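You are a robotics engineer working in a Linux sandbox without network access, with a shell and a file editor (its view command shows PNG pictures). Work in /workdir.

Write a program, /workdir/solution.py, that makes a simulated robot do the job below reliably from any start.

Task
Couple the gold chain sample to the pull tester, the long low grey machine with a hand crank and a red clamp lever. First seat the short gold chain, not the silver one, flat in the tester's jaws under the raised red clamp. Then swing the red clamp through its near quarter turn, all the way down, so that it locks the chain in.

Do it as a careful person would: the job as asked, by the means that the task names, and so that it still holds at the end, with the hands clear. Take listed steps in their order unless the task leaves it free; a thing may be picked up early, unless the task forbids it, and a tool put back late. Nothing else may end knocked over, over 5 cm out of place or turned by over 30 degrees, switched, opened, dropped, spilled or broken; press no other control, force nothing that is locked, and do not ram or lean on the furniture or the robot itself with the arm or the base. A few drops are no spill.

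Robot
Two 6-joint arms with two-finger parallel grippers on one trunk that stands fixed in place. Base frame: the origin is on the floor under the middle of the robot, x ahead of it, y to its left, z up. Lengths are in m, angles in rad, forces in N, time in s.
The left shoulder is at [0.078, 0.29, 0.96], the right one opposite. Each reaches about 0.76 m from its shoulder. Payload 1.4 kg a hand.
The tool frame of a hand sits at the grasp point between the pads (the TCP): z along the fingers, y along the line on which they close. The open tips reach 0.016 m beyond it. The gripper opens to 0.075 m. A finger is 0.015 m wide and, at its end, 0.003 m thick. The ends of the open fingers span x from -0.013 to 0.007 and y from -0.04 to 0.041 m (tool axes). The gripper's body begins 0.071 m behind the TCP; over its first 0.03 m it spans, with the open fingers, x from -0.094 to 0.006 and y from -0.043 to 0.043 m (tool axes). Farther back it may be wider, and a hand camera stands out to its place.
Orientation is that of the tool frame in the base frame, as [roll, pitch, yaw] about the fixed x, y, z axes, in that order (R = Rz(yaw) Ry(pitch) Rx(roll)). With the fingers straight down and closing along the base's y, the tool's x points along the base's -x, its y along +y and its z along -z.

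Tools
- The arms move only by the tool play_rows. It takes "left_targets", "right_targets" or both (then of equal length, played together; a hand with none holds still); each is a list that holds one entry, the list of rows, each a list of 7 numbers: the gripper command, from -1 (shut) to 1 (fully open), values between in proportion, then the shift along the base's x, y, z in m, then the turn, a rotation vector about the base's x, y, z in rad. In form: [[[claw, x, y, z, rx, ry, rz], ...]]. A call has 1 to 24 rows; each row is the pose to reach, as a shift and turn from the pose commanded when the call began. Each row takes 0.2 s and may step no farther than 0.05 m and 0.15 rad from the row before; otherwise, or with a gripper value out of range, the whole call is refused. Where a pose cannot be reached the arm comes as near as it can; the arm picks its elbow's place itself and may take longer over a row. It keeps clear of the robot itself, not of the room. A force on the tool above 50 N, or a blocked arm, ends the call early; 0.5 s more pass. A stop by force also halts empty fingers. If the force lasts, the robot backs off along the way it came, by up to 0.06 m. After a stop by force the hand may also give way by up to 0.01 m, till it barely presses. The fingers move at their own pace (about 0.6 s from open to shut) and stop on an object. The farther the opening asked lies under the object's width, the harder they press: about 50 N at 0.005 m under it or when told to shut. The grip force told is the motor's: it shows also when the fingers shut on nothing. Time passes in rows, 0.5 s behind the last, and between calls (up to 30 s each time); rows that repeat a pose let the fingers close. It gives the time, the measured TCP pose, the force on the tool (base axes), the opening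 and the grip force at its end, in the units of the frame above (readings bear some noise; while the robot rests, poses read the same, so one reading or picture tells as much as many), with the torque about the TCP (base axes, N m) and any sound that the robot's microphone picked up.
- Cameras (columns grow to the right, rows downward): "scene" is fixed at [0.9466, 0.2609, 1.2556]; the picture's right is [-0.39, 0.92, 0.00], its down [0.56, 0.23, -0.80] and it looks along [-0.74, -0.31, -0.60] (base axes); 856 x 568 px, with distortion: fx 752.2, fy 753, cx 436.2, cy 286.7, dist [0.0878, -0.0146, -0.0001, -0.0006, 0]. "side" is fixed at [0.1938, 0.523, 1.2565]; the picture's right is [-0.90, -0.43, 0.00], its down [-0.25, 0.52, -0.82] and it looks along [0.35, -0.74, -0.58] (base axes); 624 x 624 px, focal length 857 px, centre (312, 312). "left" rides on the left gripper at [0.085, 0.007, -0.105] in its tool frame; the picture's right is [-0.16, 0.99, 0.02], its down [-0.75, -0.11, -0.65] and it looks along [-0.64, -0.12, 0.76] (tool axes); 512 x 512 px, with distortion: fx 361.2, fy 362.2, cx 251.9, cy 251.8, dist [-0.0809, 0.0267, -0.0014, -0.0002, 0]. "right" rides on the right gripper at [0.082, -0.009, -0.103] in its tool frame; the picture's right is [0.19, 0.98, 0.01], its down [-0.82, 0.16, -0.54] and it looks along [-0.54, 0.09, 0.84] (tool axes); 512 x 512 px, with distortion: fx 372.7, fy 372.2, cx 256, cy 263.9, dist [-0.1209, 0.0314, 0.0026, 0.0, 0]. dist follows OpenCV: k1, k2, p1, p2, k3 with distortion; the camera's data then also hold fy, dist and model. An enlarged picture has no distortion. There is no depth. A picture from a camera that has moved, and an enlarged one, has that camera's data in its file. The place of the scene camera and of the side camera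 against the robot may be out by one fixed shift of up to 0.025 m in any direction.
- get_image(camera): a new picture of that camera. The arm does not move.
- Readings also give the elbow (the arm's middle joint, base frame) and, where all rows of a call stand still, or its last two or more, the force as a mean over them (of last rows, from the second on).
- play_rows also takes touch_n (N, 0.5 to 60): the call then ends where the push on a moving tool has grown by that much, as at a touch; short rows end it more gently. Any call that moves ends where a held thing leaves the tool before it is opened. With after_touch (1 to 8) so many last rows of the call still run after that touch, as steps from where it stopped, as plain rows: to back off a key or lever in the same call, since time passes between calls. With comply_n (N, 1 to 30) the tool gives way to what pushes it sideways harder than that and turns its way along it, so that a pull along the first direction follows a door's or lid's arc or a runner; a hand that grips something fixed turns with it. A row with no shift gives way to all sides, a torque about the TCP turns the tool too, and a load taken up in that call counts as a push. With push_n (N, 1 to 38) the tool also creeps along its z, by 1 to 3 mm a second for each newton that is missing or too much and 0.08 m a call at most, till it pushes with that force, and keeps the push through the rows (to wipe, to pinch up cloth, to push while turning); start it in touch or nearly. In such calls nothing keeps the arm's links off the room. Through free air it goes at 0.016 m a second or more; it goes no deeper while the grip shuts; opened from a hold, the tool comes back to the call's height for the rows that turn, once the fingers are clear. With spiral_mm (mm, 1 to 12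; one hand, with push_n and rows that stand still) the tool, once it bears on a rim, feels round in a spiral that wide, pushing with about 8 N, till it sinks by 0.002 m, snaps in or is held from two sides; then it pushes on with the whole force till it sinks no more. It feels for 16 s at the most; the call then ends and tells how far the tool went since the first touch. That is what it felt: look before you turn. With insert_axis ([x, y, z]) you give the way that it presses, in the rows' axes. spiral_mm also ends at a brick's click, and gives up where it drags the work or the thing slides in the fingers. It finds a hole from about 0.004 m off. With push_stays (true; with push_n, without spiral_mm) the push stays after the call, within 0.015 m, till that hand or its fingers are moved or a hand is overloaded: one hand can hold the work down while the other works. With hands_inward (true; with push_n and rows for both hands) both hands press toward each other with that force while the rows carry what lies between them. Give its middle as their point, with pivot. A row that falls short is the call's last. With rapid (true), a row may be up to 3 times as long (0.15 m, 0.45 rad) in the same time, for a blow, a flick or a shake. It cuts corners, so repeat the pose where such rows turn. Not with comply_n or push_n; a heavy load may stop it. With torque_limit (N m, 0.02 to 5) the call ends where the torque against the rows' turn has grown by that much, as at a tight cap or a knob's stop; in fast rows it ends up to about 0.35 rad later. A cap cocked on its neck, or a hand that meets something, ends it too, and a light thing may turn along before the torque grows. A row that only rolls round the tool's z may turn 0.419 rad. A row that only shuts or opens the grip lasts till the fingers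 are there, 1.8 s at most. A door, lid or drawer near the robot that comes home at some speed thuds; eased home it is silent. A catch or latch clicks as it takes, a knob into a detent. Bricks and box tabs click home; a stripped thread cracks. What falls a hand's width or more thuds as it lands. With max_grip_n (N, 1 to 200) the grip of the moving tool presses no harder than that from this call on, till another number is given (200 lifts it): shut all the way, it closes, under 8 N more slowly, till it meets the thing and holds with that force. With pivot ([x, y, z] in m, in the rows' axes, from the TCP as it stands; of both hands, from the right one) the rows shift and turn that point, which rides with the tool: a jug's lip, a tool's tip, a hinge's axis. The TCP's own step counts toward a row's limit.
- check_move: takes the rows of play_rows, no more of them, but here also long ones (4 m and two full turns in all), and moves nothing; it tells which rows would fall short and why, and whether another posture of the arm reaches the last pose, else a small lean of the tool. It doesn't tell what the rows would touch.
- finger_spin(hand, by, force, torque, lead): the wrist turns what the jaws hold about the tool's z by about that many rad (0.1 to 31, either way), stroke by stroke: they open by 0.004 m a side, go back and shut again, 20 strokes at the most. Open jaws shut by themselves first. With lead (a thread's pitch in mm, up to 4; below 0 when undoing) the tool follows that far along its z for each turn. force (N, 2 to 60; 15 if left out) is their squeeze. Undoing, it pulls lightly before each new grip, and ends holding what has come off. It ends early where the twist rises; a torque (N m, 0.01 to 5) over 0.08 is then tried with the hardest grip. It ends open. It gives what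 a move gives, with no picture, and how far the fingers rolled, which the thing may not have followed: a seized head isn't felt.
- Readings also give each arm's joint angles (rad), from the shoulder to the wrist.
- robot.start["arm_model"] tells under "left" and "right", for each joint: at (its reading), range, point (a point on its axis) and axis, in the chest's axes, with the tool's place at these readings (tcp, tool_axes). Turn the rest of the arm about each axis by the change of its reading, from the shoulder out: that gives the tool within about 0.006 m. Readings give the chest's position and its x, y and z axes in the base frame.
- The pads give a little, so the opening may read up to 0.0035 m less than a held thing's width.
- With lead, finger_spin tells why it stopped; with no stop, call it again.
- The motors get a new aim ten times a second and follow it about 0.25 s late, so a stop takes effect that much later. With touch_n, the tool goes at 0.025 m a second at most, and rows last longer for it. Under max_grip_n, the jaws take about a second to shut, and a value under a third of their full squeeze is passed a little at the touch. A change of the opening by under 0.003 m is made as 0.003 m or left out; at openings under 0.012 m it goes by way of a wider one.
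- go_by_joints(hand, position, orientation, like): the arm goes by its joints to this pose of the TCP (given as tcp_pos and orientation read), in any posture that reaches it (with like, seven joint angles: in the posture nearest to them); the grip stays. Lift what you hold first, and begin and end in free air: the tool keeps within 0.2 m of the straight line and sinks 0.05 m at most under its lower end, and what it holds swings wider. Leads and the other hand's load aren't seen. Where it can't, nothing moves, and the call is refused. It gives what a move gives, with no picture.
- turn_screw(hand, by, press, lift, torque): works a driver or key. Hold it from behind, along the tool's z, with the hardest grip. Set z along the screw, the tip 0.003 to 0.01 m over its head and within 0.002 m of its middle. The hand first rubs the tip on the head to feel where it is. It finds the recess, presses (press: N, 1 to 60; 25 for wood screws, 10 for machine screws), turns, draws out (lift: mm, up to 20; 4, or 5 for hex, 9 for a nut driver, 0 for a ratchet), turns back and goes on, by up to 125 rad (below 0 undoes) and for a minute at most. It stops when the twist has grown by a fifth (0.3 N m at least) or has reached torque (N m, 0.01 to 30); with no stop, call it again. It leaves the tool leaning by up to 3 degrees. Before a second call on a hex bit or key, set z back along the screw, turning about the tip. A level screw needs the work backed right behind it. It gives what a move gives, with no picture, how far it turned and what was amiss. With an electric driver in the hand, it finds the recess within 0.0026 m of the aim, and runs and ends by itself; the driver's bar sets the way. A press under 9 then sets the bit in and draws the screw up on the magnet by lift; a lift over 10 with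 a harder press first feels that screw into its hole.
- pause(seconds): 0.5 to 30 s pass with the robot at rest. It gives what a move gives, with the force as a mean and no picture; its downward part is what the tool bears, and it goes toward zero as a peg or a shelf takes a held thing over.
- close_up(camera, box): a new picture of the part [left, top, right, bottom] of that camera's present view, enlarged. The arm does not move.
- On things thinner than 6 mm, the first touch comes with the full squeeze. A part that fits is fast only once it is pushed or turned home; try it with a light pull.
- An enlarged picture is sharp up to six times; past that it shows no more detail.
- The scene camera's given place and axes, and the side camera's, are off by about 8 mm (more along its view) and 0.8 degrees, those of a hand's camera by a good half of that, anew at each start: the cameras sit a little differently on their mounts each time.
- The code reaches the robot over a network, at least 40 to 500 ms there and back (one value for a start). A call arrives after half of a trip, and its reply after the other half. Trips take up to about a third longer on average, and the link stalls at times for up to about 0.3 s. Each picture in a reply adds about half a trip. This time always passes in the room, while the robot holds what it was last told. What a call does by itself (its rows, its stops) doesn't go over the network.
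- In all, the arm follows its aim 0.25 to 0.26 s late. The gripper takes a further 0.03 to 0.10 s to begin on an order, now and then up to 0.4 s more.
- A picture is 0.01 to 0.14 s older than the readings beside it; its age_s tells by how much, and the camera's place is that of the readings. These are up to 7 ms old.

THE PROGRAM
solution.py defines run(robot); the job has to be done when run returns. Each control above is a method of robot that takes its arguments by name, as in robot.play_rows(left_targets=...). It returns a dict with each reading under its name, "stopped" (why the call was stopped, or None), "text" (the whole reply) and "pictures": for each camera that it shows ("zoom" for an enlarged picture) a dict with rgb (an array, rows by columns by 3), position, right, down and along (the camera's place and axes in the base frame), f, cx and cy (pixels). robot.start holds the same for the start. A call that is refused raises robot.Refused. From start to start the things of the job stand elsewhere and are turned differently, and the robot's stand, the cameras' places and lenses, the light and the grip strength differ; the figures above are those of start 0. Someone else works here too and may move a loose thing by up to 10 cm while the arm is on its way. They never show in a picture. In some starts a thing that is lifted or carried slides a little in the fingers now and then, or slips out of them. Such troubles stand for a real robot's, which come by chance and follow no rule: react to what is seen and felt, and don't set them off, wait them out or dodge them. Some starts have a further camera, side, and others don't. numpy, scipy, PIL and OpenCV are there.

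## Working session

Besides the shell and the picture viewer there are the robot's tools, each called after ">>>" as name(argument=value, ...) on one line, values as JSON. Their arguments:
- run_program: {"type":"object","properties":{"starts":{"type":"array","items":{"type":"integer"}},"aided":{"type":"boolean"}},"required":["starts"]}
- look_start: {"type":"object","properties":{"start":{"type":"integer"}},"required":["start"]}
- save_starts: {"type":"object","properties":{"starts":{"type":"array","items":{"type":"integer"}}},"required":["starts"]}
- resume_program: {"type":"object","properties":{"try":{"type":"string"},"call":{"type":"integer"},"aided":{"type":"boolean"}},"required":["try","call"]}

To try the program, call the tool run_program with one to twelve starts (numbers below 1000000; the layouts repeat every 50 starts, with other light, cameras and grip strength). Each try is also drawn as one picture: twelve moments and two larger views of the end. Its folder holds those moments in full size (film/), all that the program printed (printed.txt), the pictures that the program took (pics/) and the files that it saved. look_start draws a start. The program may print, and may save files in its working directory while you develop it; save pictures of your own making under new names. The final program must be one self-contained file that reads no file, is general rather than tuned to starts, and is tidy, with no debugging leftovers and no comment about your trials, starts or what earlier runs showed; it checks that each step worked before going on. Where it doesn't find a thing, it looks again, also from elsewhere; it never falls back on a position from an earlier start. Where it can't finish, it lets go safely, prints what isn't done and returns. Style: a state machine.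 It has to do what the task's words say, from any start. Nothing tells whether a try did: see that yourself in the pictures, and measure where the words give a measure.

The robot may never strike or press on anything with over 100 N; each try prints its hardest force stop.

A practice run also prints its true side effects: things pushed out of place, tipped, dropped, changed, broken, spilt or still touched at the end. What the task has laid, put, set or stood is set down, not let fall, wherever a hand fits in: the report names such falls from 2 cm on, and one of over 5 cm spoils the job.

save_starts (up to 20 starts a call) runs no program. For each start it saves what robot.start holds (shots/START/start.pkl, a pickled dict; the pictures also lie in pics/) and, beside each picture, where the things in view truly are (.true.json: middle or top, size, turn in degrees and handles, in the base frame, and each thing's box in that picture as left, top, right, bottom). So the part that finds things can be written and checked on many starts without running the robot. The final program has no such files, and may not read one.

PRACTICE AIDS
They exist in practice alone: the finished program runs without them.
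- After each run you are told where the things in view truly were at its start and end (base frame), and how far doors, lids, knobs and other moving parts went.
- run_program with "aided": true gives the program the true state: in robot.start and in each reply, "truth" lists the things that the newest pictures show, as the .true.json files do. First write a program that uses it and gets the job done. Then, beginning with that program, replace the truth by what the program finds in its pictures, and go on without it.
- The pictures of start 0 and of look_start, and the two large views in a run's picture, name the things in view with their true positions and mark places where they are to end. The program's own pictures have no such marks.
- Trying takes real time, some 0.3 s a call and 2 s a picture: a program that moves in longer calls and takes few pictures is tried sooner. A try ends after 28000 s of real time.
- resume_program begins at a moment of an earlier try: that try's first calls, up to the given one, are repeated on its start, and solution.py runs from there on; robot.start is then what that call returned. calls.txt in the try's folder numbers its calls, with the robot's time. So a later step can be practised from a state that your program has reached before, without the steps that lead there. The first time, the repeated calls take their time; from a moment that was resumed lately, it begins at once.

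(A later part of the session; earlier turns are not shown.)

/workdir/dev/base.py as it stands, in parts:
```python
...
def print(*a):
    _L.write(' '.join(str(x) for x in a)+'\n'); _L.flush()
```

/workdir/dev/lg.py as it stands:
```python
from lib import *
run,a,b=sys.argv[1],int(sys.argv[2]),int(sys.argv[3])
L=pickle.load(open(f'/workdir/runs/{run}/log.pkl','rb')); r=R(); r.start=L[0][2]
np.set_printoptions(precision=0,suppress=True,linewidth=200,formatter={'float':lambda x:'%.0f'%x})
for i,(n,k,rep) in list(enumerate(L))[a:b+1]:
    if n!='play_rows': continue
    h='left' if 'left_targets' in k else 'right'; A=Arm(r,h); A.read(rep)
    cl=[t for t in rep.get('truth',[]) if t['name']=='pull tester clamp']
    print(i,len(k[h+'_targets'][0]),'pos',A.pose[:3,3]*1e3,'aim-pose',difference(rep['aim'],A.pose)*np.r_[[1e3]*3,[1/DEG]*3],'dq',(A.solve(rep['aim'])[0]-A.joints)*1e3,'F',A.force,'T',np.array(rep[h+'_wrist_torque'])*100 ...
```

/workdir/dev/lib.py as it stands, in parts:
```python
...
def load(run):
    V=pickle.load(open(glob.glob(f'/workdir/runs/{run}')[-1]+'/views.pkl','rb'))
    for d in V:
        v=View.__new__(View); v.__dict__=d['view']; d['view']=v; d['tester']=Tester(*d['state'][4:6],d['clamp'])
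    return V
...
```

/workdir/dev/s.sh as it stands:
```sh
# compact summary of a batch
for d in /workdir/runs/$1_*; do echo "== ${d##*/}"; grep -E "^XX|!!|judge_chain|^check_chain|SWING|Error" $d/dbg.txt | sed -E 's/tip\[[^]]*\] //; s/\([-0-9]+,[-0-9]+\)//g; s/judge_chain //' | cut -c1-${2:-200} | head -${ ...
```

```bash
cd /workdir && sh dev/s.sh 017 170; for s in 21 26; do grep -A8 DRAG runs/017_start$s/dbg.txt | grep -E "touch|slide|drag_chain|reach_chain" | cut -c1-190; done; grep -h -B3 '^lay_chain' runs/017_start*/dbg.txt | grep -E "touch|slide|lay" | sed -E 's/tip\[[^]]*\] //' | cut -c1-150
```

```text
== 017_start2
   plan l 0.60 pitch 25 off 0 roll 0 -> 20 at (0.0 0.0 5.1 90)
check_chain t73 c40 l op21.4 chain(-1.0 0.4 3.0 90) TRUE (-0.1 2.0 3.0 89) h6
SWING 3N:77/80 4N:77/80 5N:77/80 6N:75/78 7N:73/77 9N:70/74 9N:62/66 9N:35/35 3N:20/19 3N:19/18 4N:17/15 5N:13/12 6N:6/0*
== 017_start21
   DRAG plan l 0.31 pitch 0 off 0 roll 15 -> 0 at (-96.3 140.1 -41.4 93)
check_chain t50 c38 l op32.0 chain(-94.1 144.3 -41.2 94) TRUE (-92.7 143.2 -40.7 93) h5
   plan l 0.50 pitch 15 off 0 roll 0 -> 20 at (0.0 0.0 4.8 90)
check_chain t81 c62 l op21.6 chain(0.4 -1.3 2.7 89) TRUE (0.8 -1.4 2.3 89) h5
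SWING 3N:76/80 4N:75/80 5N:75/80 6N:74/80 8N:73/79 9N:67/74 9N:60/65 9N:33/34 3N:20/18 3N:16/12 3N:15/11 5N:13/10 6N:12/9 7N:6/-0*
== 017_start24
   plan l 1.71 pitch 40 off 0 roll 0 -> 0 at (-165.9 10.3 -51.2 0)
check_chain t53 c34 l op21.2 chain(-166.0 10.5 -51.2 0) TRUE (-168.2 10.4 -51.8 0) h7
   plan r 1.30 pitch 20 off 0 roll 0 -> -45 at (0.0 0.0 7.1 90)
check_chain t102 c70 r op20.9 chain(-0.3 -1.7 3.4 86) TRUE (0.2 -2.6 3.2 87) h6
SWING 3N:79/80 4N:79/80 5N:78/80 7N:78/80 8N:77/79 10N:76/78 11N:74/77 12N:71/75 13N:68/72 13N:63/68 13N:57/62 13N:50/56 13N:40/46 12N:0/0*
== 017_start26
   DRAG plan l 0.34 pitch -5 off 0 roll -10 -> 0 at (-103.7 189.3 -49.0 99)
   plan l 1.02 pitch 20 off 0 roll 0 -> 35 at (0.0 0.0 6.4 90)
check_chain t84 c44 l op21.3 chain(1.0 2.1 3.2 90) TRUE (2.0 1.4 2.5 90) h7
SWING 3N:77/80 4N:76/80 5N:75/80 6N:74/78 8N:71/75 8N:66/71 9N:59/63 8N:12/8 3N:5/0*
== 017_start4
   plan l 0.79 pitch 25 off 0 roll 0 -> 25 at (0.0 0.0 5.3 90)
check_chain t81 c44 l op21.4 chain(3.7 -0.0 2.8 93) TRUE (4.1 1.6 2.8 93) h6
SWING 3N:77/80 3N:76/79 5N:76/79 6N:74/77 7N:70/74 8N:63/67 8N:41/42 3N:36/37 4N:30/31 4N:26/28 4N:23/23 5N:20/19 6N:15/14 6N:12/9 7N:5/0*
== 017_start5
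   plan r 0.87 pitch 10 off -28 roll 0 -> -20 at (0.0 0.0 5.1 90)
check_chain t70 c41 r op21.8 chain(2.0 1.7 3.1 93) TRUE (1.2 0.2 2.7 92) h7
SWING 3N:77/80 3N:77/80 5N:76/80 6N:75/78 7N:71/75 8N:67/71 9N:37/37 3N:17/12 3N:14/10 4N:6/0*
reach_chain t24 c14 l tip[-72.6 138.1 -14.8] op32.0 chain(-66.4 139.8 -41.2 93) TRUE (-65.9 138.2 -40.7 93) h5
   touch_down [ 3.9 -1.6 -0.7  0.  -0.8  0. ] F[ 1.4 -2.2  4.8] strain 11.6 TRUE (-64.9 138.2 -40.7 93) h5
   slide [-3.   0.4  0.4 -0.1  0.8  0.2] F[-0.6  1.7  4. ] strain [ 7.5  2.1 11.1] TRUE (-92.7 143.2 -40.7 93) h5
drag_chain t50 c37 l tip[-110.2  143.6   12.2] op32.0 chain(-66.4 139.8 -41.2 93) TRUE (-92.7 143.2 -40.7 93) h5
reach_chain t36 c17 l tip[-84.5 185.2   8.6] op32.4 chain(-84.5 256.1 -49.0 98) TRUE (-83.0 241.8 -49.5 98) h6
reach_chain t49 c22 l tip[-81.5 255.3 -23.3] op32.4 chain(-85.1 255.9 -49.3 97) TRUE (-84.9 254.7 -49.5 98) h6
   touch_down [ 0.8 -0.4 -0.1 -0.2  0.   0.1] F[ 2.8 -0.3  3.6] strain 9.7 TRUE (-84.9 254.7 -49.5 98) h6
   touch_down [ 0.2  0.1 -0.5 -0.2 -0.3  0.1] F[-4.  0.  6.] strain 13.3 TRUE (-84.9 254.7 -49.5 98) h6
   touch_down [ 1.3 -1.3  1.1 -0.3 -0.3 -0.4] F[-6.4  2.2  2.8] strain 10.8 TRUE (-0.2 -0.0 6.0 90) h10
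   slide [-1.   0.6  1.4  0.3  0.5 -0.1] F[ 1.3 -0.3 -0.1] strain [ 5.2 -7.1 10.8] TRUE (-3.1 2.1 6.0 90) h12
lay_chain t73 c39 l op21.4 chain(-3.9 0.6 6.4 90) TRUE (-0.1 2.0 3.0 89) h6
   touch_down [-0.2  0.   1.3 -0.1  0.2 -0. ] F[-6.4  4.8  4.6] strain 11.4 TRUE (-1.1 -0.4 5.3 90) h10
   slide [-0.2  0.   1.3 -0.1  0.2 -0. ] F[-6.4  4.8  4.6] strain [ 2.  -3.1 11.4] TRUE (-1.1 -0.4 5.3 90) h10
lay_chain t81 c61 l op21.6 chain(-3.0 -0.0 6.0 90) TRUE (0.8 -1.4 2.3 89) h5
   touch_down [-0.1  0.2  1.3  0.2  0.  -0.1] F[-0.3 -0.8  2.3] strain 10.8 TRUE (-168.3 11.3 -51.8 0) h7
   slide [-0.1  0.2  1.3  0.2  0.  -0.1] F[-0.3 -0.8  2.3] strain [ 2.3  1.6 10.8] TRUE (-168.3 11.3 -51.8 0) h7
lay_chain t53 c33 l op21.2 chain(-166.0 10.5 -49.9 180) TRUE (-168.2 10.4 -51.8 0) h7
   touch_down [ 2.7  1.7  1.3  0.2 -0.7  0.1] F[1.7 2.  3. ] strain 12.7 TRUE (-3.0 -1.0 9.2 89) h17
   slide [-0.2  0.2  1.4 -0.1  0.   0.1] F[-9.5 -2.4  0.8] strain [ 6.3  6.5 12.6] TRUE (-4.9 -2.2 9.2 89) h17
lay_chain t102 c69 r op20.9 chain(-5.9 0.2 8.5 90) TRUE (0.2 -2.6 3.2 87) h6
   touch_down [ 1.8 -0.1  1.6 -0.3 -0.3 -0.2] F[-2.6  1.   2.6] strain 11.2 TRUE (-2.1 2.1 7.5 90) h14
   slide [ 0.7 -0.8  1.4 -0.  -0.2 -0.3] F[-12.   8.   0.] strain [ 3.6 -3.7 10.9] TRUE (-2.1 2.1 7.5 90) h14
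lay_chain t84 c43 l op21.3 chain(-3.8 -0.8 7.8 90) TRUE (2.0 1.4 2.5 90) h7
   touch_down [ 3.  -1.6  0.5 -0.5 -0.6  0. ] F[-10.7   9.9   3.3] strain 14.7 TRUE (1.2 -0.5 6.8 90) h12
   slide [ 0.8 -0.4  0.2 -0.1  0.   0. ] F[-9.7  8.7  3.3] strain [ 7.  -6.2 14.3] TRUE (-0.9 1.4 6.8 91) h11
lay_chain t81 c43 l op21.4 chain(-2.5 -0.4 5.5 90) TRUE (4.1 1.6 2.8 93) h6
   touch_down [ 0.1  0.5  3.2  0.  -0.2 -0. ] F[-8.8 -2.1  4.3] strain 11.7 TRUE (-1.8 0.2 5.7 89) h10
   slide [ 0.1  0.5  3.2  0.  -0.2 -0. ] F[-8.8 -2.1  4.3] strain [-2.9  2.1 11.7] TRUE (-1.8 0.2 5.7 89) h10
lay_chain t70 c40 r op21.8 chain(-2.6 0.5 8.4 90) TRUE (1.2 0.2 2.7 92) h7
```

>>> run_program(starts=[6,7,8,9,10,11,12,13,14,15,16,17], aided=true)

```text
start 6: the program ran to its end; ended at 133 s after 73 calls; force stops 0; side effects: none; picture: runs/018_start6/film.png
truly, at the start (base frame, m): chain test length middle [0.402, -0.179, 0.716], turned 160.0 degrees; pull tester jaws top [0.537, -0.127, 0.759], turned -96.0 degrees; pull tester clamp middle [0.565, -0.131, 0.827], turned to 80.0 degrees (shut 0.0, open 80.0); pull tester crank middle [0.518, -0.325, 0.77], turned to 0.0 degrees (shut 0.0, open 360.0); chain test length middle [0.445, 0.165, 0.716], turned -96.0 degrees; pull tester power switch middle [0.558, -0.05, 0.808], turned to -0.0 degrees (shut 0.0, open 24.0); green pass tub middle [0.435, -0.512, 0.736], turned -125.0 degrees
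truly, at the end (base frame, m): chain test length middle [0.537, -0.128, 0.762], turned -95.0 degrees; pull tester jaws top [0.537, -0.127, 0.759], turned -96.0 degrees; pull tester clamp middle [0.519, -0.125, 0.778], turned to 0.1 degrees (shut 0.0, open 80.0); pull tester crank middle [0.518, -0.325, 0.77], turned to 0.0 degrees (shut 0.0, open 360.0); green pass tub middle [0.435, -0.512, 0.736], turned -125.0 degrees
truly, parts that move: pull tester clamp turns from 0 (shut) to 80 (open) degrees: 80 at the start, 0 to 80 on the way, 0.1 at the end; pull tester crank turns from 0 (shut) to 360 (open) degrees: 0 at the start, 0 to 0 on the way, 0 at the end; pull tester power switch turns from 0 (shut) to 24 (open) degrees: -0 at the start, -0 to -0 on the way, -0 at the end
Done: the gold chain lies in the jaws and the red clamp is down on it.

start 7: the program ran to its end; ended at 136 s after 85 calls; force stops 0; side effects: none; picture: runs/018_start7/film.png
truly, at the start (base frame, m): chain test length middle [0.432, 0.191, 0.629], turned -149.0 degrees; pull tester jaws top [0.606, -0.068, 0.669], turned -92.0 degrees; pull tester clamp middle [0.634, -0.069, 0.736], turned to 80.0 degrees (shut 0.0, open 80.0); pull tester power switch middle [0.621, 0.011, 0.715], turned to -0.0 degrees (shut 0.0, open 24.0); chain test length middle [0.51, 0.451, 0.629], turned -92.0 degrees; magnifying glass middle [0.673, 0.324, 0.635], turned -67.0 degrees; pull tester crank middle [0.6, -0.265, 0.678], turned to 0.0 degrees (shut 0.0, open 360.0)
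truly, at the end (base frame, m): chain test length middle [0.608, -0.072, 0.672], turned 85.0 degrees; pull tester jaws top [0.606, -0.068, 0.669], turned -92.0 degrees; pull tester clamp middle [0.588, -0.067, 0.687], turned to 0.2 degrees (shut 0.0, open 80.0)
truly, parts that move: pull tester clamp turns from 0 (shut) to 80 (open) degrees: 80 at the start, 0.2 to 80 on the way, 0.2 at the end; pull tester power switch turns from 0 (shut) to 24 (open) degrees: -0 at the start, -0 to -0 on the way, -0 at the end; pull tester crank turns from 0 (shut) to 360 (open) degrees: 0 at the start, 0 to 0 on the way, 0 at the end; nickel tester power switch turns from 0 (shut) to 24 (open) degrees: -0 at the start, -0 to -0 on the way, -0 at the end; nickel tester test button slides from 0 (shut) to 4 (open) mm: -0 at the start, -0 to -0 on the way, -0 at the end
Done: the gold chain lies in the jaws and the red clamp is down on it.

start 8: the program ran to its end; ended at 106 s after 80 calls; force stops 0; side effects: none; picture: runs/018_start8/film.png
truly, at the start (base frame, m): chain test length middle [0.358, -0.025, 0.67], turned 69.0 degrees; pull tester jaws top [0.53, -0.019, 0.713], turned -89.0 degrees; pull tester clamp middle [0.561, -0.019, 0.786], turned to 80.0 degrees (shut 0.0, open 80.0); pull tester power switch middle [0.542, 0.068, 0.762], turned to -0.0 degrees (shut 0.0, open 24.0); chain test length middle [0.401, 0.357, 0.67], turned -89.0 degrees; pull tester crank middle [0.537, -0.239, 0.722], turned to 0.0 degrees (shut 0.0, open 360.0)
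truly, at the end (base frame, m): chain test length middle [0.531, -0.021, 0.716], turned 90.0 degrees; pull tester jaws top [0.53, -0.019, 0.713], turned -89.0 degrees; pull tester clamp middle [0.51, -0.02, 0.731], turned to 0.2 degrees (shut 0.0, open 80.0); pull tester power switch middle [0.542, 0.068, 0.762], turned to -0.0 degrees (shut 0.0, open 24.0); pull tester crank middle [0.537, -0.239, 0.722], turned to 0.0 degrees (shut 0.0, open 360.0); bead hank middle [0.742, -0.057, 0.71], turned -14.0 degrees; open parts bin middle [0.75, -0.059, 0.706], turned -103.0 degrees; bead hank middle [0.761, -0.062, 0.684], turned -12.0 degrees; velvet cloth middle [0.746, 0.202, 0.667], its own corners [[0.644, 0.322, 0.67], [0.654, 0.079, 0.667], [0.841, 0.084, 0.668], [0.83, 0.327, 0.667]], 100% lying open; bead hank middle [0.789, -0.229, 0.71], turned 1.0 degrees; open parts bin middle [0.797, -0.23, 0.706], turned -92.0 degrees; bead hank middle [0.809, -0.23, 0.684], turned 1.0 degrees
truly, parts that move: pull tester clamp turns from 0 (shut) to 80 (open) degrees: 80 at the start, 0 to 80 on the way, 0.2 at the end; pull tester power switch turns from 0 (shut) to 24 (open) degrees: -0 at the start, -0 to -0 on the way, -0 at the end; pull tester crank turns from 0 (shut) to 360 (open) degrees: 0 at the start, 0 to 0 on the way, 0 at the end
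Setback in check_clamp: the clamp is down with no chain seen under it.
Setback in check_clamp: the clamp is down with no chain seen under it.
Setback in check_clamp: the clamp is down with no chain seen under it.

start 9: the program ran to its end; ended at 117 s after 70 calls; force stops 0; side effects: none; picture: runs/018_start9/film.png
truly, at the start (base frame, m): chain test length middle [0.427, 0.036, 0.876], turned 65.0 degrees; pull tester jaws top [0.573, -0.058, 0.928], turned -94.0 degrees; pull tester clamp middle [0.606, -0.06, 1.007], turned to 80.0 degrees (shut 0.0, open 80.0); green pass tub middle [0.422, -0.466, 0.901], turned -85.0 degrees; chain test length middle [0.53, 0.367, 0.876], turned -94.0 degrees; pull tester crank middle [0.559, -0.287, 0.942], turned to 0.0 degrees (shut 0.0, open 360.0); pull tester power switch middle [0.593, 0.033, 0.987], turned to -0.0 degrees (shut 0.0, open 24.0); red reject tub middle [0.407, -0.798, 0.901], turned -112.0 degrees; magnifying glass middle [0.709, 0.415, 0.883], turned -88.0 degrees
truly, at the end (base frame, m): chain test length middle [0.576, -0.059, 0.931], turned 88.0 degrees; pull tester jaws top [0.573, -0.058, 0.928], turned -94.0 degrees; pull tester clamp middle [0.552, -0.056, 0.95], turned to 0.2 degrees (shut 0.0, open 80.0); green pass tub middle [0.422, -0.466, 0.901], turned -85.0 degrees; pull tester crank middle [0.559, -0.287, 0.942], turned to 0.0 degrees (shut 0.0, open 360.0); chain test length middle [0.53, 0.367, 0.876], turned -94.0 degrees; nickel tester power switch middle [0.582, 0.666, 0.973], turned to -0.0 degrees (shut 0.0, open 24.0)
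truly, parts that move: pull tester clamp turns from 0 (shut) to 80 (open) degrees: 80 at the start, 0.2 to 80 on the way, 0.2 at the end; pull tester crank turns from 0 (shut) to 360 (open) degrees: 0 at the start, 0 to 0 on the way, 0 at the end; pull tester power switch turns from 0 (shut) to 24 (open) degrees: -0 at the start, -0 to -0 on the way, -0 at the end; nickel tester power switch turns from 0 (shut) to 24 (open) degrees: -0 at the start, -0 to -0 on the way, -0 at the end
Done: the gold chain lies in the jaws and the red clamp is down on it.

start 10: the program ran to its end; ended at 100 s after 70 calls; force stops 0; side effects: none; picture: runs/018_start10/film.png
truly, at the start (base frame, m): chain test length middle [0.363, -0.011, 0.718], turned 67.0 degrees; pull tester jaws top [0.545, -0.134, 0.764], turned -95.0 degrees; pull tester clamp middle [0.575, -0.136, 0.836], turned to 80.0 degrees (shut 0.0, open 80.0); pull tester power switch middle [0.564, -0.052, 0.817], turned to -0.0 degrees (shut 0.0, open 24.0); chain test length middle [0.45, 0.2, 0.718], turned -95.0 degrees; pull tester crank middle [0.53, -0.341, 0.776], turned to 0.0 degrees (shut 0.0, open 360.0)
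truly, at the end (base frame, m): chain test length middle [0.546, -0.136, 0.768], turned 85.0 degrees; pull tester jaws top [0.545, -0.134, 0.764], turned -95.0 degrees; pull tester clamp middle [0.526, -0.132, 0.785], turned to 0.2 degrees (shut 0.0, open 80.0); pull tester crank middle [0.53, -0.341, 0.776], turned to 0.0 degrees (shut 0.0, open 360.0); green pass tub middle [0.418, -0.517, 0.739], turned -121.0 degrees
truly, parts that move: pull tester clamp turns from 0 (shut) to 80 (open) degrees: 80 at the start, 0.2 to 80 on the way, 0.2 at the end; pull tester power switch turns from 0 (shut) to 24 (open) degrees: -0 at the start, -0 to -0 on the way, -0 at the end; pull tester crank turns from 0 (shut) to 360 (open) degrees: 0 at the start, 0 to 0 on the way, 0 at the end
Done: the gold chain lies in the jaws and the red clamp is down on it.

start 11: the program ran to its end; ended at 103 s after 67 calls; force stops 0; side effects: none; picture: runs/018_start11/film.png
truly, at the start (base frame, m): chain test length middle [0.379, -0.095, 0.719], turned 147.0 degrees; pull tester jaws top [0.558, -0.019, 0.765], turned -86.0 degrees; pull tester clamp middle [0.59, -0.017, 0.841], turned to 80.0 degrees (shut 0.0, open 80.0); pull tester power switch middle [0.564, 0.072, 0.817], turned to -0.0 degrees (shut 0.0, open 24.0); chain test length middle [0.398, 0.263, 0.719], turned -86.0 degrees; pull tester crank middle [0.579, -0.247, 0.775], turned to 0.0 degrees (shut 0.0, open 360.0)
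truly, at the end (base frame, m): chain test length middle [0.559, -0.021, 0.768], turned 94.0 degrees; pull tester jaws top [0.558, -0.019, 0.765], turned -86.0 degrees; pull tester clamp middle [0.537, -0.021, 0.785], turned to 0.2 degrees (shut 0.0, open 80.0); chain test length middle [0.398, 0.263, 0.719], turned -86.0 degrees
truly, parts that move: pull tester clamp turns from 0 (shut) to 80 (open) degrees: 80 at the start, 0.1 to 80 on the way, 0.2 at the end; pull tester power switch turns from 0 (shut) to 24 (open) degrees: -0 at the start, -0 to -0 on the way, -0 at the end; pull tester crank turns from 0 (shut) to 360 (open) degrees: 0 at the start, 0 to 0 on the way, 0 at the end
Done: the gold chain lies in the jaws and the red clamp is down on it.

start 12: the program ran to its end; ended at 108 s after 72 calls; force stops 0; side effects: none; picture: runs/018_start12/film.png
truly, at the start (base frame, m): chain test length middle [0.444, 0.049, 0.834], turned 179.0 degrees; pull tester jaws top [0.574, -0.033, 0.884], turned -84.0 degrees; pull tester clamp middle [0.607, -0.03, 0.962], turned to 80.0 degrees (shut 0.0, open 80.0); chain test length middle [0.387, 0.454, 0.834], turned -84.0 degrees; pull tester crank middle [0.6, -0.261, 0.897], turned to 0.0 degrees (shut 0.0, open 360.0); green pass tub middle [0.503, -0.487, 0.858], turned -84.0 degrees; magnifying glass middle [0.606, 0.497, 0.841], turned -89.0 degrees; pull tester power switch middle [0.579, 0.059, 0.941], turned to -0.0 degrees (shut 0.0, open 24.0); velvet cloth middle [0.797, 0.207, 0.831], its own corners [[0.68, 0.323, 0.834], [0.712, 0.072, 0.831], [0.906, 0.093, 0.832], [0.874, 0.345, 0.831]], 100% lying open
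truly, at the end (base frame, m): chain test length middle [0.576, -0.033, 0.887], turned -82.0 degrees; pull tester jaws top [0.574, -0.033, 0.884], turned -84.0 degrees; pull tester clamp middle [0.554, -0.035, 0.906], turned to 0.3 degrees (shut 0.0, open 80.0); chain test length middle [0.387, 0.454, 0.834], turned -84.0 degrees; green pass tub middle [0.503, -0.487, 0.858], turned -84.0 degrees; pull tester crank middle [0.6, -0.261, 0.897], turned to 0.0 degrees (shut 0.0, open 360.0); nickel tester power switch middle [0.456, 0.719, 0.931], turned to -0.0 degrees (shut 0.0, open 24.0); magnifying glass middle [0.606, 0.497, 0.841], turned -89.0 degrees; nickel tester test button middle [0.456, 0.773, 0.935], slid to -0.0 (shut 0.0, open 0.004)
truly, parts that move: pull tester clamp turns from 0 (shut) to 80 (open) degrees: 80 at the start, 0.2 to 80 on the way, 0.3 at the end; pull tester crank turns from 0 (shut) to 360 (open) degrees: 0 at the start, 0 to 0 on the way, 0 at the end; pull tester power switch turns from 0 (shut) to 24 (open) degrees: -0 at the start, -0 to -0 on the way, -0 at the end; nickel tester power switch turns from 0 (shut) to 24 (open) degrees: -0 at the start, -0 to -0 on the way, -0 at the end; nickel tester test button slides from 0 (shut) to 4 (open) mm: -0 at the start, -0 to -0 on the way, -0 at the end
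Done: the gold chain lies in the jaws and the red clamp is down on it.

start 13: the program ran to its end; ended at 101 s after 63 calls; force stops 0; side effects: none; picture: runs/018_start13/film.png
truly, at the start (base frame, m): chain test length middle [0.381, 0.021, 0.729], turned 174.0 degrees; pull tester jaws top [0.587, 0.029, 0.774], turned -85.0 degrees; pull tester clamp middle [0.619, 0.032, 0.849], turned to 80.0 degrees (shut 0.0, open 80.0); pull tester crank middle [0.611, -0.194, 0.783], turned to 0.0 degrees (shut 0.0, open 360.0); pull tester power switch middle [0.592, 0.12, 0.825], turned to -0.0 degrees (shut 0.0, open 24.0); chain test length middle [0.429, 0.322, 0.729], turned -85.0 degrees
truly, at the end (base frame, m): chain test length middle [0.588, 0.029, 0.777], turned 95.0 degrees; pull tester jaws top [0.587, 0.029, 0.774], turned -85.0 degrees; pull tester clamp middle [0.567, 0.027, 0.793], turned to 0.2 degrees (shut 0.0, open 80.0); chain test length middle [0.429, 0.322, 0.729], turned -85.0 degrees
truly, parts that move: pull tester clamp turns from 0 (shut) to 80 (open) degrees: 80 at the start, 0.1 to 80 on the way, 0.2 at the end; pull tester crank turns from 0 (shut) to 360 (open) degrees: 0 at the start, 0 to 0 on the way, 0 at the end; pull tester power switch turns from 0 (shut) to 24 (open) degrees: -0 at the start, -0 to -0 on the way, -0 at the end
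Done: the gold chain lies in the jaws and the red clamp is down on it.

start 14: the program ran to its end; ended at 105 s after 71 calls; force stops 1, the hardest at 50 N; side effects: none; picture: runs/018_start14/film.png
truly, at the start (base frame, m): chain test length middle [0.461, 0.036, 0.645], turned 128.0 degrees; pull tester jaws top [0.565, 0.014, 0.686], turned -88.0 degrees; pull tester clamp middle [0.594, 0.015, 0.754], turned to 80.0 degrees (shut 0.0, open 80.0); pull tester crank middle [0.576, -0.191, 0.694], turned to 0.0 degrees (shut 0.0, open 360.0); pull tester power switch middle [0.574, 0.096, 0.732], turned to -0.0 degrees (shut 0.0, open 24.0); chain test length middle [0.44, 0.194, 0.645], turned -88.0 degrees; green pass tub middle [0.494, -0.431, 0.664], turned -101.0 degrees; magnifying glass middle [0.586, 0.422, 0.65], turned -107.0 degrees
truly, at the end (base frame, m): chain test length middle [0.564, 0.012, 0.688], turned 93.0 degrees; pull tester jaws top [0.565, 0.014, 0.686], turned -88.0 degrees; pull tester clamp middle [0.547, 0.013, 0.703], turned to 0.1 degrees (shut 0.0, open 80.0)
truly, parts that move: pull tester clamp turns from 0 (shut) to 80 (open) degrees: 80 at the start, 0 to 80 on the way, 0.1 at the end; pull tester crank turns from 0 (shut) to 360 (open) degrees: 0 at the start, 0 to 0 on the way, 0 at the end; pull tester power switch turns from 0 (shut) to 24 (open) degrees: -0 at the start, -0 to -0 on the way, -0 at the end
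Setback in swing_clamp: the right hand was stopped.
Done: the gold chain lies in the jaws and the red clamp is down on it.

start 15: the program ran to its end; ended at 107 s after 73 calls; force stops 0; side effects: none; picture: runs/018_start15/film.png
truly, at the start (base frame, m): chain test length middle [0.408, -0.015, 0.722], turned 139.0 degrees; pull tester jaws top [0.615, -0.045, 0.766], turned -85.0 degrees; pull tester clamp middle [0.647, -0.042, 0.841], turned to 80.0 degrees (shut 0.0, open 80.0); chain test length middle [0.455, 0.195, 0.722], turned -85.0 degrees; pull tester power switch middle [0.62, 0.046, 0.817], turned to -0.0 degrees (shut 0.0, open 24.0)
truly, at the end (base frame, m): chain test length middle [0.615, -0.045, 0.769], turned -86.0 degrees; pull tester jaws top [0.615, -0.045, 0.766], turned -85.0 degrees; pull tester clamp middle [0.595, -0.047, 0.786], turned to 0.2 degrees (shut 0.0, open 80.0)
truly, parts that move: pull tester clamp turns from 0 (shut) to 80 (open) degrees: 80 at the start, 0.2 to 80 on the way, 0.2 at the end; pull tester power switch turns from 0 (shut) to 24 (open) degrees: -0 at the start, -0 to -0 on the way, -0 at the end; pull tester crank turns from 0 (shut) to 360 (open) degrees: 0 at the start, 0 to 0 on the way, 0 at the end
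Done: the gold chain lies in the jaws and the red clamp is down on it.

start 16: the program ran to its end; ended at 103 s after 66 calls; force stops 0; side effects: none; picture: runs/018_start16/film.png
truly, at the start (base frame, m): chain test length middle [0.37, 0.112, 0.764], turned -44.0 degrees; pull tester jaws top [0.555, -0.032, 0.81], turned -90.0 degrees; pull tester clamp middle [0.586, -0.032, 0.885], turned to 80.0 degrees (shut 0.0, open 80.0); pull tester power switch middle [0.569, 0.057, 0.861], turned to -0.0 degrees (shut 0.0, open 24.0); chain test length middle [0.43, 0.407, 0.764], turned -90.0 degrees; pull tester crank middle [0.556, -0.256, 0.82], turned to 0.0 degrees (shut 0.0, open 360.0)
truly, at the end (base frame, m): chain test length middle [0.555, -0.032, 0.813], turned -90.0 degrees; pull tester jaws top [0.555, -0.032, 0.81], turned -90.0 degrees; pull tester clamp middle [0.534, -0.032, 0.829], turned to 0.2 degrees (shut 0.0, open 80.0); chain test length middle [0.43, 0.407, 0.764], turned -90.0 degrees; green pass tub middle [0.479, -0.484, 0.785], turned -93.0 degrees; pull tester crank middle [0.556, -0.256, 0.82], turned to 0.0 degrees (shut 0.0, open 360.0); nickel tester power switch middle [0.514, 0.659, 0.86], turned to -0.0 degrees (shut 0.0, open 24.0)
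truly, parts that move: pull tester clamp turns from 0 (shut) to 80 (open) degrees: 80 at the start, 0.1 to 80 on the way, 0.2 at the end; pull tester power switch turns from 0 (shut) to 24 (open) degrees: -0 at the start, -0 to -0 on the way, -0 at the end; pull tester crank turns from 0 (shut) to 360 (open) degrees: 0 at the start, 0 to 0 on the way, 0 at the end; nickel tester power switch turns from 0 (shut) to 24 (open) degrees: -0 at the start, -0 to -0 on the way, -0 at the end
Done: the gold chain lies in the jaws and the red clamp is down on it.

start 17: the program ran to its end; ended at 105 s after 67 calls; force stops 0; side effects: none; picture: runs/018_start17/film.png
truly, at the start (base frame, m): chain test length middle [0.434, -0.088, 0.722], turned 95.0 degrees; pull tester jaws top [0.63, -0.064, 0.767], turned -93.0 degrees; pull tester clamp middle [0.662, -0.066, 0.843], turned to 80.0 degrees (shut 0.0, open 80.0); pull tester crank middle [0.621, -0.292, 0.776], turned to 0.0 degrees (shut 0.0, open 360.0); chain test length middle [0.501, 0.236, 0.722], turned -93.0 degrees; green pass tub middle [0.483, -0.519, 0.744], turned -132.0 degrees; pull tester power switch middle [0.648, 0.026, 0.818], turned to -0.0 degrees (shut 0.0, open 24.0)
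truly, at the end (base frame, m): chain test length middle [0.631, -0.068, 0.77], turned 89.0 degrees; pull tester jaws top [0.63, -0.064, 0.767], turned -93.0 degrees; pull tester clamp middle [0.609, -0.063, 0.786], turned to 0.2 degrees (shut 0.0, open 80.0)
truly, parts that move: pull tester clamp turns from 0 (shut) to 80 (open) degrees: 80 at the start, 0.2 to 80 on the way, 0.2 at the end; pull tester crank turns from 0 (shut) to 360 (open) degrees: 0 at the start, 0 to 0 on the way, 0 at the end; pull tester power switch turns from 0 (shut) to 24 (open) degrees: -0 at the start, -0 to -0 on the way, -0 at the end
Done: the gold chain lies in the jaws and the red clamp is down on it.
```

```bash
cd /workdir && export OMP_NUM_THREADS=1; for s in 6 7 8 9 10 11 12 13 14 15 16 17; do echo -n "$s: "; grep -E "DRAG|^check_chain|^XX" runs/018_start$s/dbg.txt | sed -E 's/tip\[[^]]*\] //; s/check_chain t[0-9]+ c[0-9]+ //' | cut -c1-100 | head -3; done; for s in 7 17; do grep -A9 '^pick_chain' runs/018_start$s/dbg.txt | tail -9| sed -E 's/tip\[[^]]*\] //' | cut -c1-150; tail -7 runs/018_start$s/dbg.txt | grep spot; done; grep -A5 '^swing_clamp' runs/018_start8/dbg.txt | cut -c1-200; grep -E "SWING|heard|!!" runs/018_start14/dbg.txt
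```

```text
6: r op21.1 chain(0.3 0.9 2.8 91) TRUE (-0.1 -0.8 2.8 91) h6
7: l op20.9 chain(3.7 -5.2 2.7 88) TRUE (3.8 -3.3 2.8 87) h6
   judge_chain DRAG plan r 0.72 pitch 10 off 0 roll -30 -> 0 at (0.0 0.0 2.7 90)
r op31.9 chain(1.5 -3.7 2.7 87) TRUE (1.8 -4.4 2.8 87) h6
8: r op21.2 chain(1.0 -1.0 2.8 88) TRUE (2.1 -1.5 3.0 89) h6
XX check_clamp Setback('the clamp is down with no chain seen under it') t103 c77 r op74.4 chain(1.0 
XX check_clamp Setback('the clamp is down with no chain seen under it') t104 c79 r op74.4 chain(1.0 
9: r op21.0 chain(2.5 -0.3 3.4 92) TRUE (2.9 -1.1 2.9 92) h7
10: r op21.6 chain(1.0 -0.7 3.1 90) TRUE (1.1 -2.1 3.6 90) h7
11: r op21.0 chain(1.1 -1.1 3.0 90) TRUE (1.1 -1.7 3.0 90) h6
12: r op20.7 chain(2.1 0.4 3.3 92) TRUE (2.9 -0.1 2.9 92) h7
13: l op20.6 chain(0.3 -0.4 2.9 90) TRUE (0.8 -0.3 2.9 90) h6
14: r op21.4 chain(0.0 -0.7 2.7 90) TRUE (-0.1 -1.8 2.3 92) h5
XX swing_clamp Setback('the right hand was stopped') t92 c64 r op0.0 chain(0.3 -1.2 2.7 92) TRUE (-1
15: r op20.8 chain(-0.0 -0.3 2.9 88) TRUE (1.0 -0.3 2.7 88) h6
16: r op20.7 chain(1.0 0.7 3.0 90) TRUE (1.5 -0.0 3.1 90) h6
17: r op20.8 chain(0.7 -3.2 2.9 92) TRUE (1.5 -4.0 2.9 92) h6
   gauge_load v5 lock1 slid -6.2 (-30.6 -0.2 51.2 91) TRUE (-29.3 -1.7 49.8 91) h13
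carry_chain t48 c27 l op11.0 chain(-30.6 -0.2 51.2 91) TRUE (-29.3 -1.7 49.8 91) h13
   touch_down [ 1.4 -0.8  5.5 -0.2 -0.3  0. ] F[ 3.6 -3.9  1.2] strain 12.6 TRUE (-1.2 -3.5 6.8 90) h12
   slide [ 0.5 -0.2  4.9  0.  -0.  -0.2] F[-8.7  4.5  3.9] strain [ 7.8 -6.4 12.1] TRUE (-1.2 -3.5 6.8 90) h12
lay_chain t61 c37 l op20.9 chain(-4.1 -0.2 10.8 90) TRUE (3.8 -3.3 2.8 87) h6
   spot_chain v6 lock1 (3.7 -5.2 2.7 88)
check_chain t61 c38 l op20.9 chain(3.7 -5.2 2.7 88) TRUE (3.8 -3.3 2.8 87) h6
   judge_chain DRAG plan r 0.72 pitch 10 off 0 roll -30 -> 0 at (0.0 0.0 2.7 90)
   spot_chain v7 lock1 (3.8 -2.8 2.7 87)
   spot_chain v11 lock1 None
   gauge_load v5 lock1 slid 0.7 (-26.7 5.9 53.8 90) TRUE (-25.9 3.6 55.9 90) h11
carry_chain t54 c34 r op13.0 chain(-26.7 5.9 53.8 90) TRUE (-25.9 3.6 55.9 90) h11
   touch_down [ 2.5  1.2 -0.4  0.3 -0.2  0.2] F[4.5 2.2 2. ] strain 9.1 TRUE (0.4 -1.0 6.9 90) h11
   slide [-0.1 -1.1 -0.8 -0.3  0.  -0.2] F[-5.2 -2.7  0.6] strain [7.  4.6 8.6] TRUE (-1.5 -3.1 5.9 90) h11
lay_chain t69 c45 r op20.8 chain(-3.5 -1.2 4.5 90) TRUE (1.5 -4.0 2.9 92) h6
   spot_chain v6 lock1 (0.7 -3.2 2.9 92)
check_chain t69 c46 r op20.8 chain(0.7 -3.2 2.9 92) TRUE (1.5 -4.0 2.9 92) h6
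   read_clamp True lock1 79.5
   spot_chain v7 lock1 (0.7 -3.4 2.9 92)
   spot_chain v8 lock1 None
swing_clamp t100 c74 r tip[-39.1  -3.   51.8] op0.0 chain(1.0 -2.0 2.8 90) TRUE (1.1 -1.5 3.0 89) h6
   swing_clamp [35. 35.]
   read_clamp True lock1 0.0
   spot_chain v9 lock1 (1.0 -13.1 2.8 89)
XX check_clamp Setback('the clamp is down with no chain seen under it') t103 c77 r tip[-61.9  -7.5 123. ] op74.4 chain(1.0 -13.1 2.8 89) TRUE (1.1 -1.5 3.0 89) h6
recover t103 c77 r tip[-61.9  -7.5 123. ] op74.4 chain(1.0 -13.1 2.8 89) TRUE (1.1 -1.5 3.0 89) h6
  !! play_rows 63 stopped in row 2 (right hand): the force on the tool passed its limit at 50 N (the readings are from after the stop); the commanded pose is now the measured one
SWING 3N:75/80(10,3) 3N:75/80(10,3) 5N:74/80(9,2) 6N:73/79(8,3) 7N:71/78(6,3) 8N:67/74(5,3) 9N:62/69(5,3) 9N:42/45(8,-2) 6N:19/17(13,-2) 3N:14/12(13,-1) 3N:13/10(13,-1) 5N:10/8(13,-0)
heard [(63, 'heard: click')]
```

```bash
cd /workdir/dev && export OMP_NUM_THREADS=1; python lg.py 018_start14 57 66 | cut -c1-190; grep -A12 DRAG ../runs/018_start7/dbg.txt | sed -E 's/tip\[[^]]*\] //' | cut -c1-150; grep -B4 '^pick_chain' ../runs/018_start7/dbg.txt | cut -c1-150; grep "swing_clamp \[" ../runs/018_start14/dbg.txt; grep -h SWING ../runs/018_start*/dbg.txt | sed -E 's/\([-0-9]+,[-0-9]+\)//g; s/:[-0-9]+\//:/g; s/SWING//'
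```

```text
57 2 pos [585 26 796] aim-pose [-58 -20 -66 -6 14 2] dq [15 65 40 157 -53 7] F [5 1 8] T [-6 -1 -1] op0 68.9 
58 2 pos [560 25 778] aim-pose [-42 -20 -52 -5 10 1] dq [7 55 41 97 -27 3] F [0 1 6] T [-7 -4 1] op0 45.3 
59 2 pos [539 22 750] aim-pose [-19 -13 -15 -3 4 -0] dq [1 4 23 62 -2 5] F [9 6 1] T [-5 3 10] op0 17.1 
60 2 pos [537 22 744] aim-pose [-17 -9 -17 -2 4 0] dq [3 11 23 38 -7 7] F [4 3 2] T [-2 -7 3] op0 11.8 
61 2 pos [536 22 742] aim-pose [-22 -10 -24 -3 5 1] dq [4 22 21 51 -16 4] F [5 2 3] T [-9 -5 5] op0 10.3 
62 2 pos [534 22 739] aim-pose [-29 -13 -30 -4 7 1] dq [7 33 17 83 -19 3] F [-3 -3 4] T [-5 -11 -1] op0 7.9 
63 2 pos [531 19 735] aim-pose [-34 -14 -35 -4 8 1] dq [9 41 21 84 -30 3] F [-4 -4 2] T [3 -8 2] op0 0.0  the force on the tool passed 
64 1 pos [531 19 735] aim-pose [-0 0 -0 -0 0 -0] dq [1 0 1 1 1 1] F [-3 -2 1] T [3 -9 -1] op0 0.0 
65 3 pos [531 19 735] aim-pose [-0 -0 -0 -0 -0 -0] dq [1 0 1 1 1 0] F [1 0 1] T [-3 0 -1] op21 0.0 
66 7 pos [502 18 766] aim-pose [-1 1 10 -0 -1 -0] dq [4 -24 6 9 12 5] F [4 3 -2] T [6 2 9] op21 0.1 
   judge_chain DRAG plan r 0.72 pitch 10 off 0 roll -30 -> 0 at (0.0 0.0 2.7 90)
   spot_chain v7 lock1 (3.8 -2.8 2.7 87)
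   spot_chain v8 lock1 (3.7 -2.8 2.7 87)
reach_chain t80 c48 r op32.3 chain(3.7 -2.8 2.7 87) TRUE (3.8 -3.3 2.8 87) h6
   touch_down [ 2.7  0.7 -2.3  0.2 -0.5 -0.1] F[-6.4 -3.5  4.1] strain 11.5 TRUE (4.8 -3.2 2.8 87) h6
   slide [-0.1  0.2 -0.4 -0.  -0.1 -0. ] F[-2.5 -1.9  2.1] strain [14.6  3.8 11.1] TRUE (3.8 -3.3 2.8 87) h6
drag_chain t100 c63 r op31.9 chain(3.7 -2.8 2.7 87) TRUE (1.8 -4.4 2.8 87) h6
   spot_chain v9 lock1 (1.5 -3.7 2.7 87)
check_chain t100 c64 r op31.9 chain(1.5 -3.7 2.7 87) TRUE (1.8 -4.4 2.8 87) h6
   read_clamp True lock1 79.5
   spot_chain v10 lock1 (2.1 -4.0 2.7 88)
check_clamp t107 c67 r op74.8 chain(2.1 -4.0 2.7 88) TRUE (1.8 -4.4 2.8 87) h6
   read_clamp True lock1 79.5
reach_chain t26 c13 l tip[-186.1  253.6  -19.6] op32.6 chain(-185.0 254.4 -40.9 33) TRUE (-184.9 251.1 -40.2 33) h6
   touch_down [ 2.6 -0.4  1.8 -0.  -0.2  0.2] F[-3.3  0.3  9.3] strain 12.4 TRUE (-184.9 251.1 -40.2 33) h6
   touch_down [ 0.6  1.5  1.3  0.7  0.2 -0.1] F[-3.8  1.2 11.6] strain 16.0 TRUE (-184.9 251.1 -40.2 33) h6
   gauge_load v4 lock0 slid -4.9 (-189.4 252.7 -5.3 33) TRUE (-187.0 252.0 -7.2 33) h6
pick_chain t39 c23 l tip[-185.3  255.4   -6.2] op11.0 chain(-189.4 252.7 -5.3 33) TRUE (-187.0 252.0 -7.2 33) h6
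 3N:80 4N:80 5N:80 6N:76 7N:49 3N:33 3N:28 3N:21 3N:16 4N:11 4N:8 5N:0*
 3N:80 4N:80 5N:79 6N:78 7N:74 8N:49 4N:28 3N:23 3N:17 3N:15 5N:14 6N:11 7N:8 7N:0*
 3N:80 4N:80 5N:80 6N:79 8N:77 9N:74 9N:67 9N:57 9N:17 3N:12 4N:12 5N:10 6N:0*
 3N:80 4N:80 5N:80 7N:80 8N:79 9N:79 10N:76 11N:74 12N:70 13N:62 12N:0*
 3N:80 3N:80 5N:80 6N:79 7N:78 8N:74 9N:69 9N:45 6N:17 3N:12 3N:10 5N:8
 3N:80 4N:80 5N:80 6N:79 8N:79 9N:78 10N:74 10N:68 11N:43 7N:10 3N:8 4N:0*
 3N:80 4N:80 5N:80 7N:79 8N:78 9N:73 9N:64 9N:44 6N:23 3N:22 4N:20 5N:18 6N:16 7N:12 8N:0*
 3N:80 4N:80 5N:79 6N:78 8N:75 8N:71 9N:67 9N:8 3N:0*
 3N:80 4N:80 5N:80 6N:80 8N:78 9N:71 9N:50 6N:26 3N:24 4N:22 5N:19 5N:17 7N:13 7N:7 8N:0*
 3N:80 3N:80 5N:80 6N:79 7N:77 8N:71 8N:30 3N:8 3N:0*
 3N:80 4N:80 5N:80 7N:76 7N:69 7N:44 3N:38 3N:32 3N:28 4N:26 5N:23 5N:17 6N:13 7N:10 7N:0*
 3N:80 4N:80 5N:80 7N:79 8N:78 9N:76 10N:72 10N:67 10N:56 9N:23 4N:16 4N:14 4N:11 5N:0*
```

```bash
cd /workdir && cat > solution.py <<'E'
import pickle
def run(robot):
    L=pickle.load(open('/workdir/runs/018_start14/log.pkl','rb'))
    n,k,r=L[63]
    rep=robot.play_rows(**k)
    print(k); print(rep['stopped'],rep['right_force'],[l for l in rep['text'].split('\n') if l.startswith('heard')])
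E
sed -n 62,65p runs/018_start14/calls.txt | cut -c1-200
```

```text
62 90.6 s play_rows
63 91.8 s play_rows
64 92.6 s play_rows
65 94.0 s play_rows
```

>>> resume_program(try="018_start14", call=62, aided=true)

```text
start 14: the program ran to its end; ended at 92 s after 1 calls; force stops 0; side effects: puller clamp is still touched; picture: runs/019_start14/film.png
truly, at the start (base frame, m): chain test length middle [0.461, 0.036, 0.645], turned 128.0 degrees; pull tester jaws top [0.565, 0.014, 0.686], turned -88.0 degrees; pull tester clamp middle [0.594, 0.015, 0.754], turned to 80.0 degrees (shut 0.0, open 80.0); pull tester crank middle [0.576, -0.191, 0.694], turned to 0.0 degrees (shut 0.0, open 360.0); pull tester power switch middle [0.574, 0.096, 0.732], turned to -0.0 degrees (shut 0.0, open 24.0); chain test length middle [0.44, 0.194, 0.645], turned -88.0 degrees; green pass tub middle [0.494, -0.431, 0.664], turned -101.0 degrees; magnifying glass middle [0.586, 0.422, 0.65], turned -107.0 degrees
truly, at the end (base frame, m): chain test length middle [0.565, 0.012, 0.688], turned 93.0 degrees; pull tester jaws top [0.565, 0.014, 0.686], turned -88.0 degrees; pull tester clamp middle [0.547, 0.013, 0.703], turned to 0.2 degrees (shut 0.0, open 80.0); pull tester power switch middle [0.574, 0.096, 0.732], turned to -0.0 degrees (shut 0.0, open 24.0); pull tester crank middle [0.576, -0.191, 0.694], turned to 0.0 degrees (shut 0.0, open 360.0); chain test length middle [0.44, 0.194, 0.645], turned -88.0 degrees; bead hank middle [0.794, -0.009, 0.679], turned -2.0 degrees; open parts bin middle [0.802, -0.009, 0.674], turned -91.0 degrees; bead hank middle [0.813, -0.01, 0.657], turned 0.0 degrees; velvet cloth middle [0.767, 0.204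, 0.643], its own corners [[0.669, 0.314, 0.646], [0.684, 0.087, 0.643], [0.858, 0.097, 0.644], [0.842, 0.323, 0.643]], 100% lying open; bead hank middle [0.814, -0.144, 0.679], turned 5.0 degrees; open parts bin middle [0.821, -0.143, 0.674], turned -89.0 degrees; bead hank middle [0.832, -0.143, 0.657], turned 4.0 degrees; bead hank middle [0.76, -0.3, 0.679], turned 20.0 degrees; open parts bin middle [0.767, -0.298, 0.674], turned -68.0 degrees; magnifying glass middle [0.586, 0.422, 0.65], turned -107.0 degrees
truly, parts that move: pull tester clamp turns from 0 (shut) to 80 (open) degrees: 80 at the start, 0.2 to 80 on the way, 0.2 at the end; pull tester crank turns from 0 (shut) to 360 (open) degrees: 0 at the start, 0 to 0 on the way, 0 at the end; pull tester power switch turns from 0 (shut) to 24 (open) degrees: -0 at the start, -0 to -0 on the way, -0 at the end
{'right_targets': [[[-1.0, -0.004075723160328115, -0.0014049884528002515, -0.004548147148646597, -0.006423197231060237, 0.015251708708393178, 0.0022134624366789823], [-1.0, -0.008200112358819234, -0.0028444883885979655, -0.009031354836191108, -0.012841164984431762, 0.030526179214192144, 0.00438569919022112]]]}
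None [-0.4, -1.5, 5.4] ['heard: click']
```

```bash
cd /workdir && cat > solution.py <<'E'
import pickle
def run(robot):
    L=pickle.load(open('/workdir/runs/018_start14/log.pkl','rb'))
    n,k,r=L[63]
    rep=robot.play_rows(touch_n=12,**k)
    print(rep['stopped'],rep['right_force'],[l for l in rep['text'].split('\n') if l.startswith('heard') or 'touch' in l])
E
python - <<'E'
import pickle,glob
for f in sorted(glob.glob('/workdir/runs/*/log.pkl')):
    try: L=pickle.load(open(f,'rb'))
    except Exception: continue
    for i,(n,k,r) in enumerate(L):
        if r.get('stopped'): print(f[14:-8],i,k.get('touch_n'),r['stopped'][:120])
E
```

```text
006_start11 24 4 stopped in row 3 (left hand): the force on the tool changed by as much as was asked; the commanded pose now lies on the 
006_start11 55 4 stopped in row 10 (right hand): the force on the tool changed by as much as was asked; the commanded pose now lies on th
006_start27 14 4 stopped in row 9 (left hand): the force on the tool changed by as much as was asked; the commanded pose now lies on the 
006_start27 45 4 stopped in row 2 (right hand): the force on the tool changed by as much as was asked; the commanded pose now lies on the
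006_start8 14 4 stopped in row 9 (left hand): the force on the tool changed by as much as was asked; the commanded pose now lies on the 
006_start8 45 4 stopped in row 7 (right hand): the force on the tool changed by as much as was asked; the commanded pose now lies on the
011_start0 58 None stopped in row 4 (left hand): the arm was blocked (hand on something outside); the commanded pose is now the measured on
012_start0 19 None stopped in row 2 (left hand): the held thing left the tool; the commanded pose is now the measured one
013_start0 30 None stopped in row 2 (left hand): the held thing left the tool; the commanded pose is now the measured one
016_start24 114 None stopped in row 2 (right hand): the arm was blocked (hand on something outside); the commanded pose is now the measured o
018_start14 63 None stopped in row 2 (right hand): the force on the tool passed its limit at 50 N (the readings are from after the stop); th
```

>>> resume_program(try="018_start14", call=62)

```text
start 14: the program ran to its end; ended at 92 s after 1 calls; force stops 0; side effects: puller clamp is still touched; picture: runs/020_start14/film.png
truly, at the start (base frame, m): chain test length middle [0.461, 0.036, 0.645], turned 128.0 degrees; pull tester jaws top [0.565, 0.014, 0.686], turned -88.0 degrees; pull tester clamp middle [0.594, 0.015, 0.754], turned to 80.0 degrees (shut 0.0, open 80.0); pull tester crank middle [0.576, -0.191, 0.694], turned to 0.0 degrees (shut 0.0, open 360.0); pull tester power switch middle [0.574, 0.096, 0.732], turned to -0.0 degrees (shut 0.0, open 24.0); chain test length middle [0.44, 0.194, 0.645], turned -88.0 degrees; green pass tub middle [0.494, -0.431, 0.664], turned -101.0 degrees; magnifying glass middle [0.586, 0.422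, 0.65], turned -107.0 degrees
truly, at the end (base frame, m): chain test length middle [0.565, 0.012, 0.688], turned 93.0 degrees; pull tester jaws top [0.565, 0.014, 0.686], turned -88.0 degrees; pull tester clamp middle [0.547, 0.013, 0.703], turned to 0.1 degrees (shut 0.0, open 80.0); pull tester power switch middle [0.574, 0.096, 0.732], turned to -0.0 degrees (shut 0.0, open 24.0); pull tester crank middle [0.576, -0.191, 0.694], turned to 0.0 degrees (shut 0.0, open 360.0); chain test length middle [0.44, 0.194, 0.645], turned -88.0 degrees; bead hank middle [0.794, -0.009, 0.679], turned -2.0 degrees; open parts bin middle [0.802, -0.009, 0.674], turned -91.0 degrees; bead hank middle [0.813, -0.01, 0.657], turned 0.0 degrees; velvet cloth middle [0.767, 0.204, 0.643], its own corners [[0.669, 0.314, 0.646], [0.684, 0.087, 0.643], [0.858, 0.097, 0.644], [0.842, 0.323, 0.643]], 100% lying open; bead hank middle [0.814, -0.144, 0.679], turned 5.0 degrees; open parts bin middle [0.821, -0.143, 0.674], turned -89.0 degrees; bead hank middle [0.832, -0.143, 0.657], turned 4.0 degrees; bead hank middle [0.76, -0.3, 0.679], turned 20.0 degrees; open parts bin middle [0.767, -0.298, 0.674], turned -68.0 degrees; magnifying glass middle [0.586, 0.422, 0.65], turned -107.0 degrees
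truly, parts that move: pull tester clamp turns from 0 (shut) to 80 (open) degrees: 80 at the start, 0.1 to 80 on the way, 0.1 at the end; pull tester crank turns from 0 (shut) to 360 (open) degrees: 0 at the start, 0 to 0 on the way, 0 at the end; pull tester power switch turns from 0 (shut) to 24 (open) degrees: -0 at the start, -0 to -0 on the way, -0 at the end
None [-1.0, -1.5, 6.5] ['heard: click']
```

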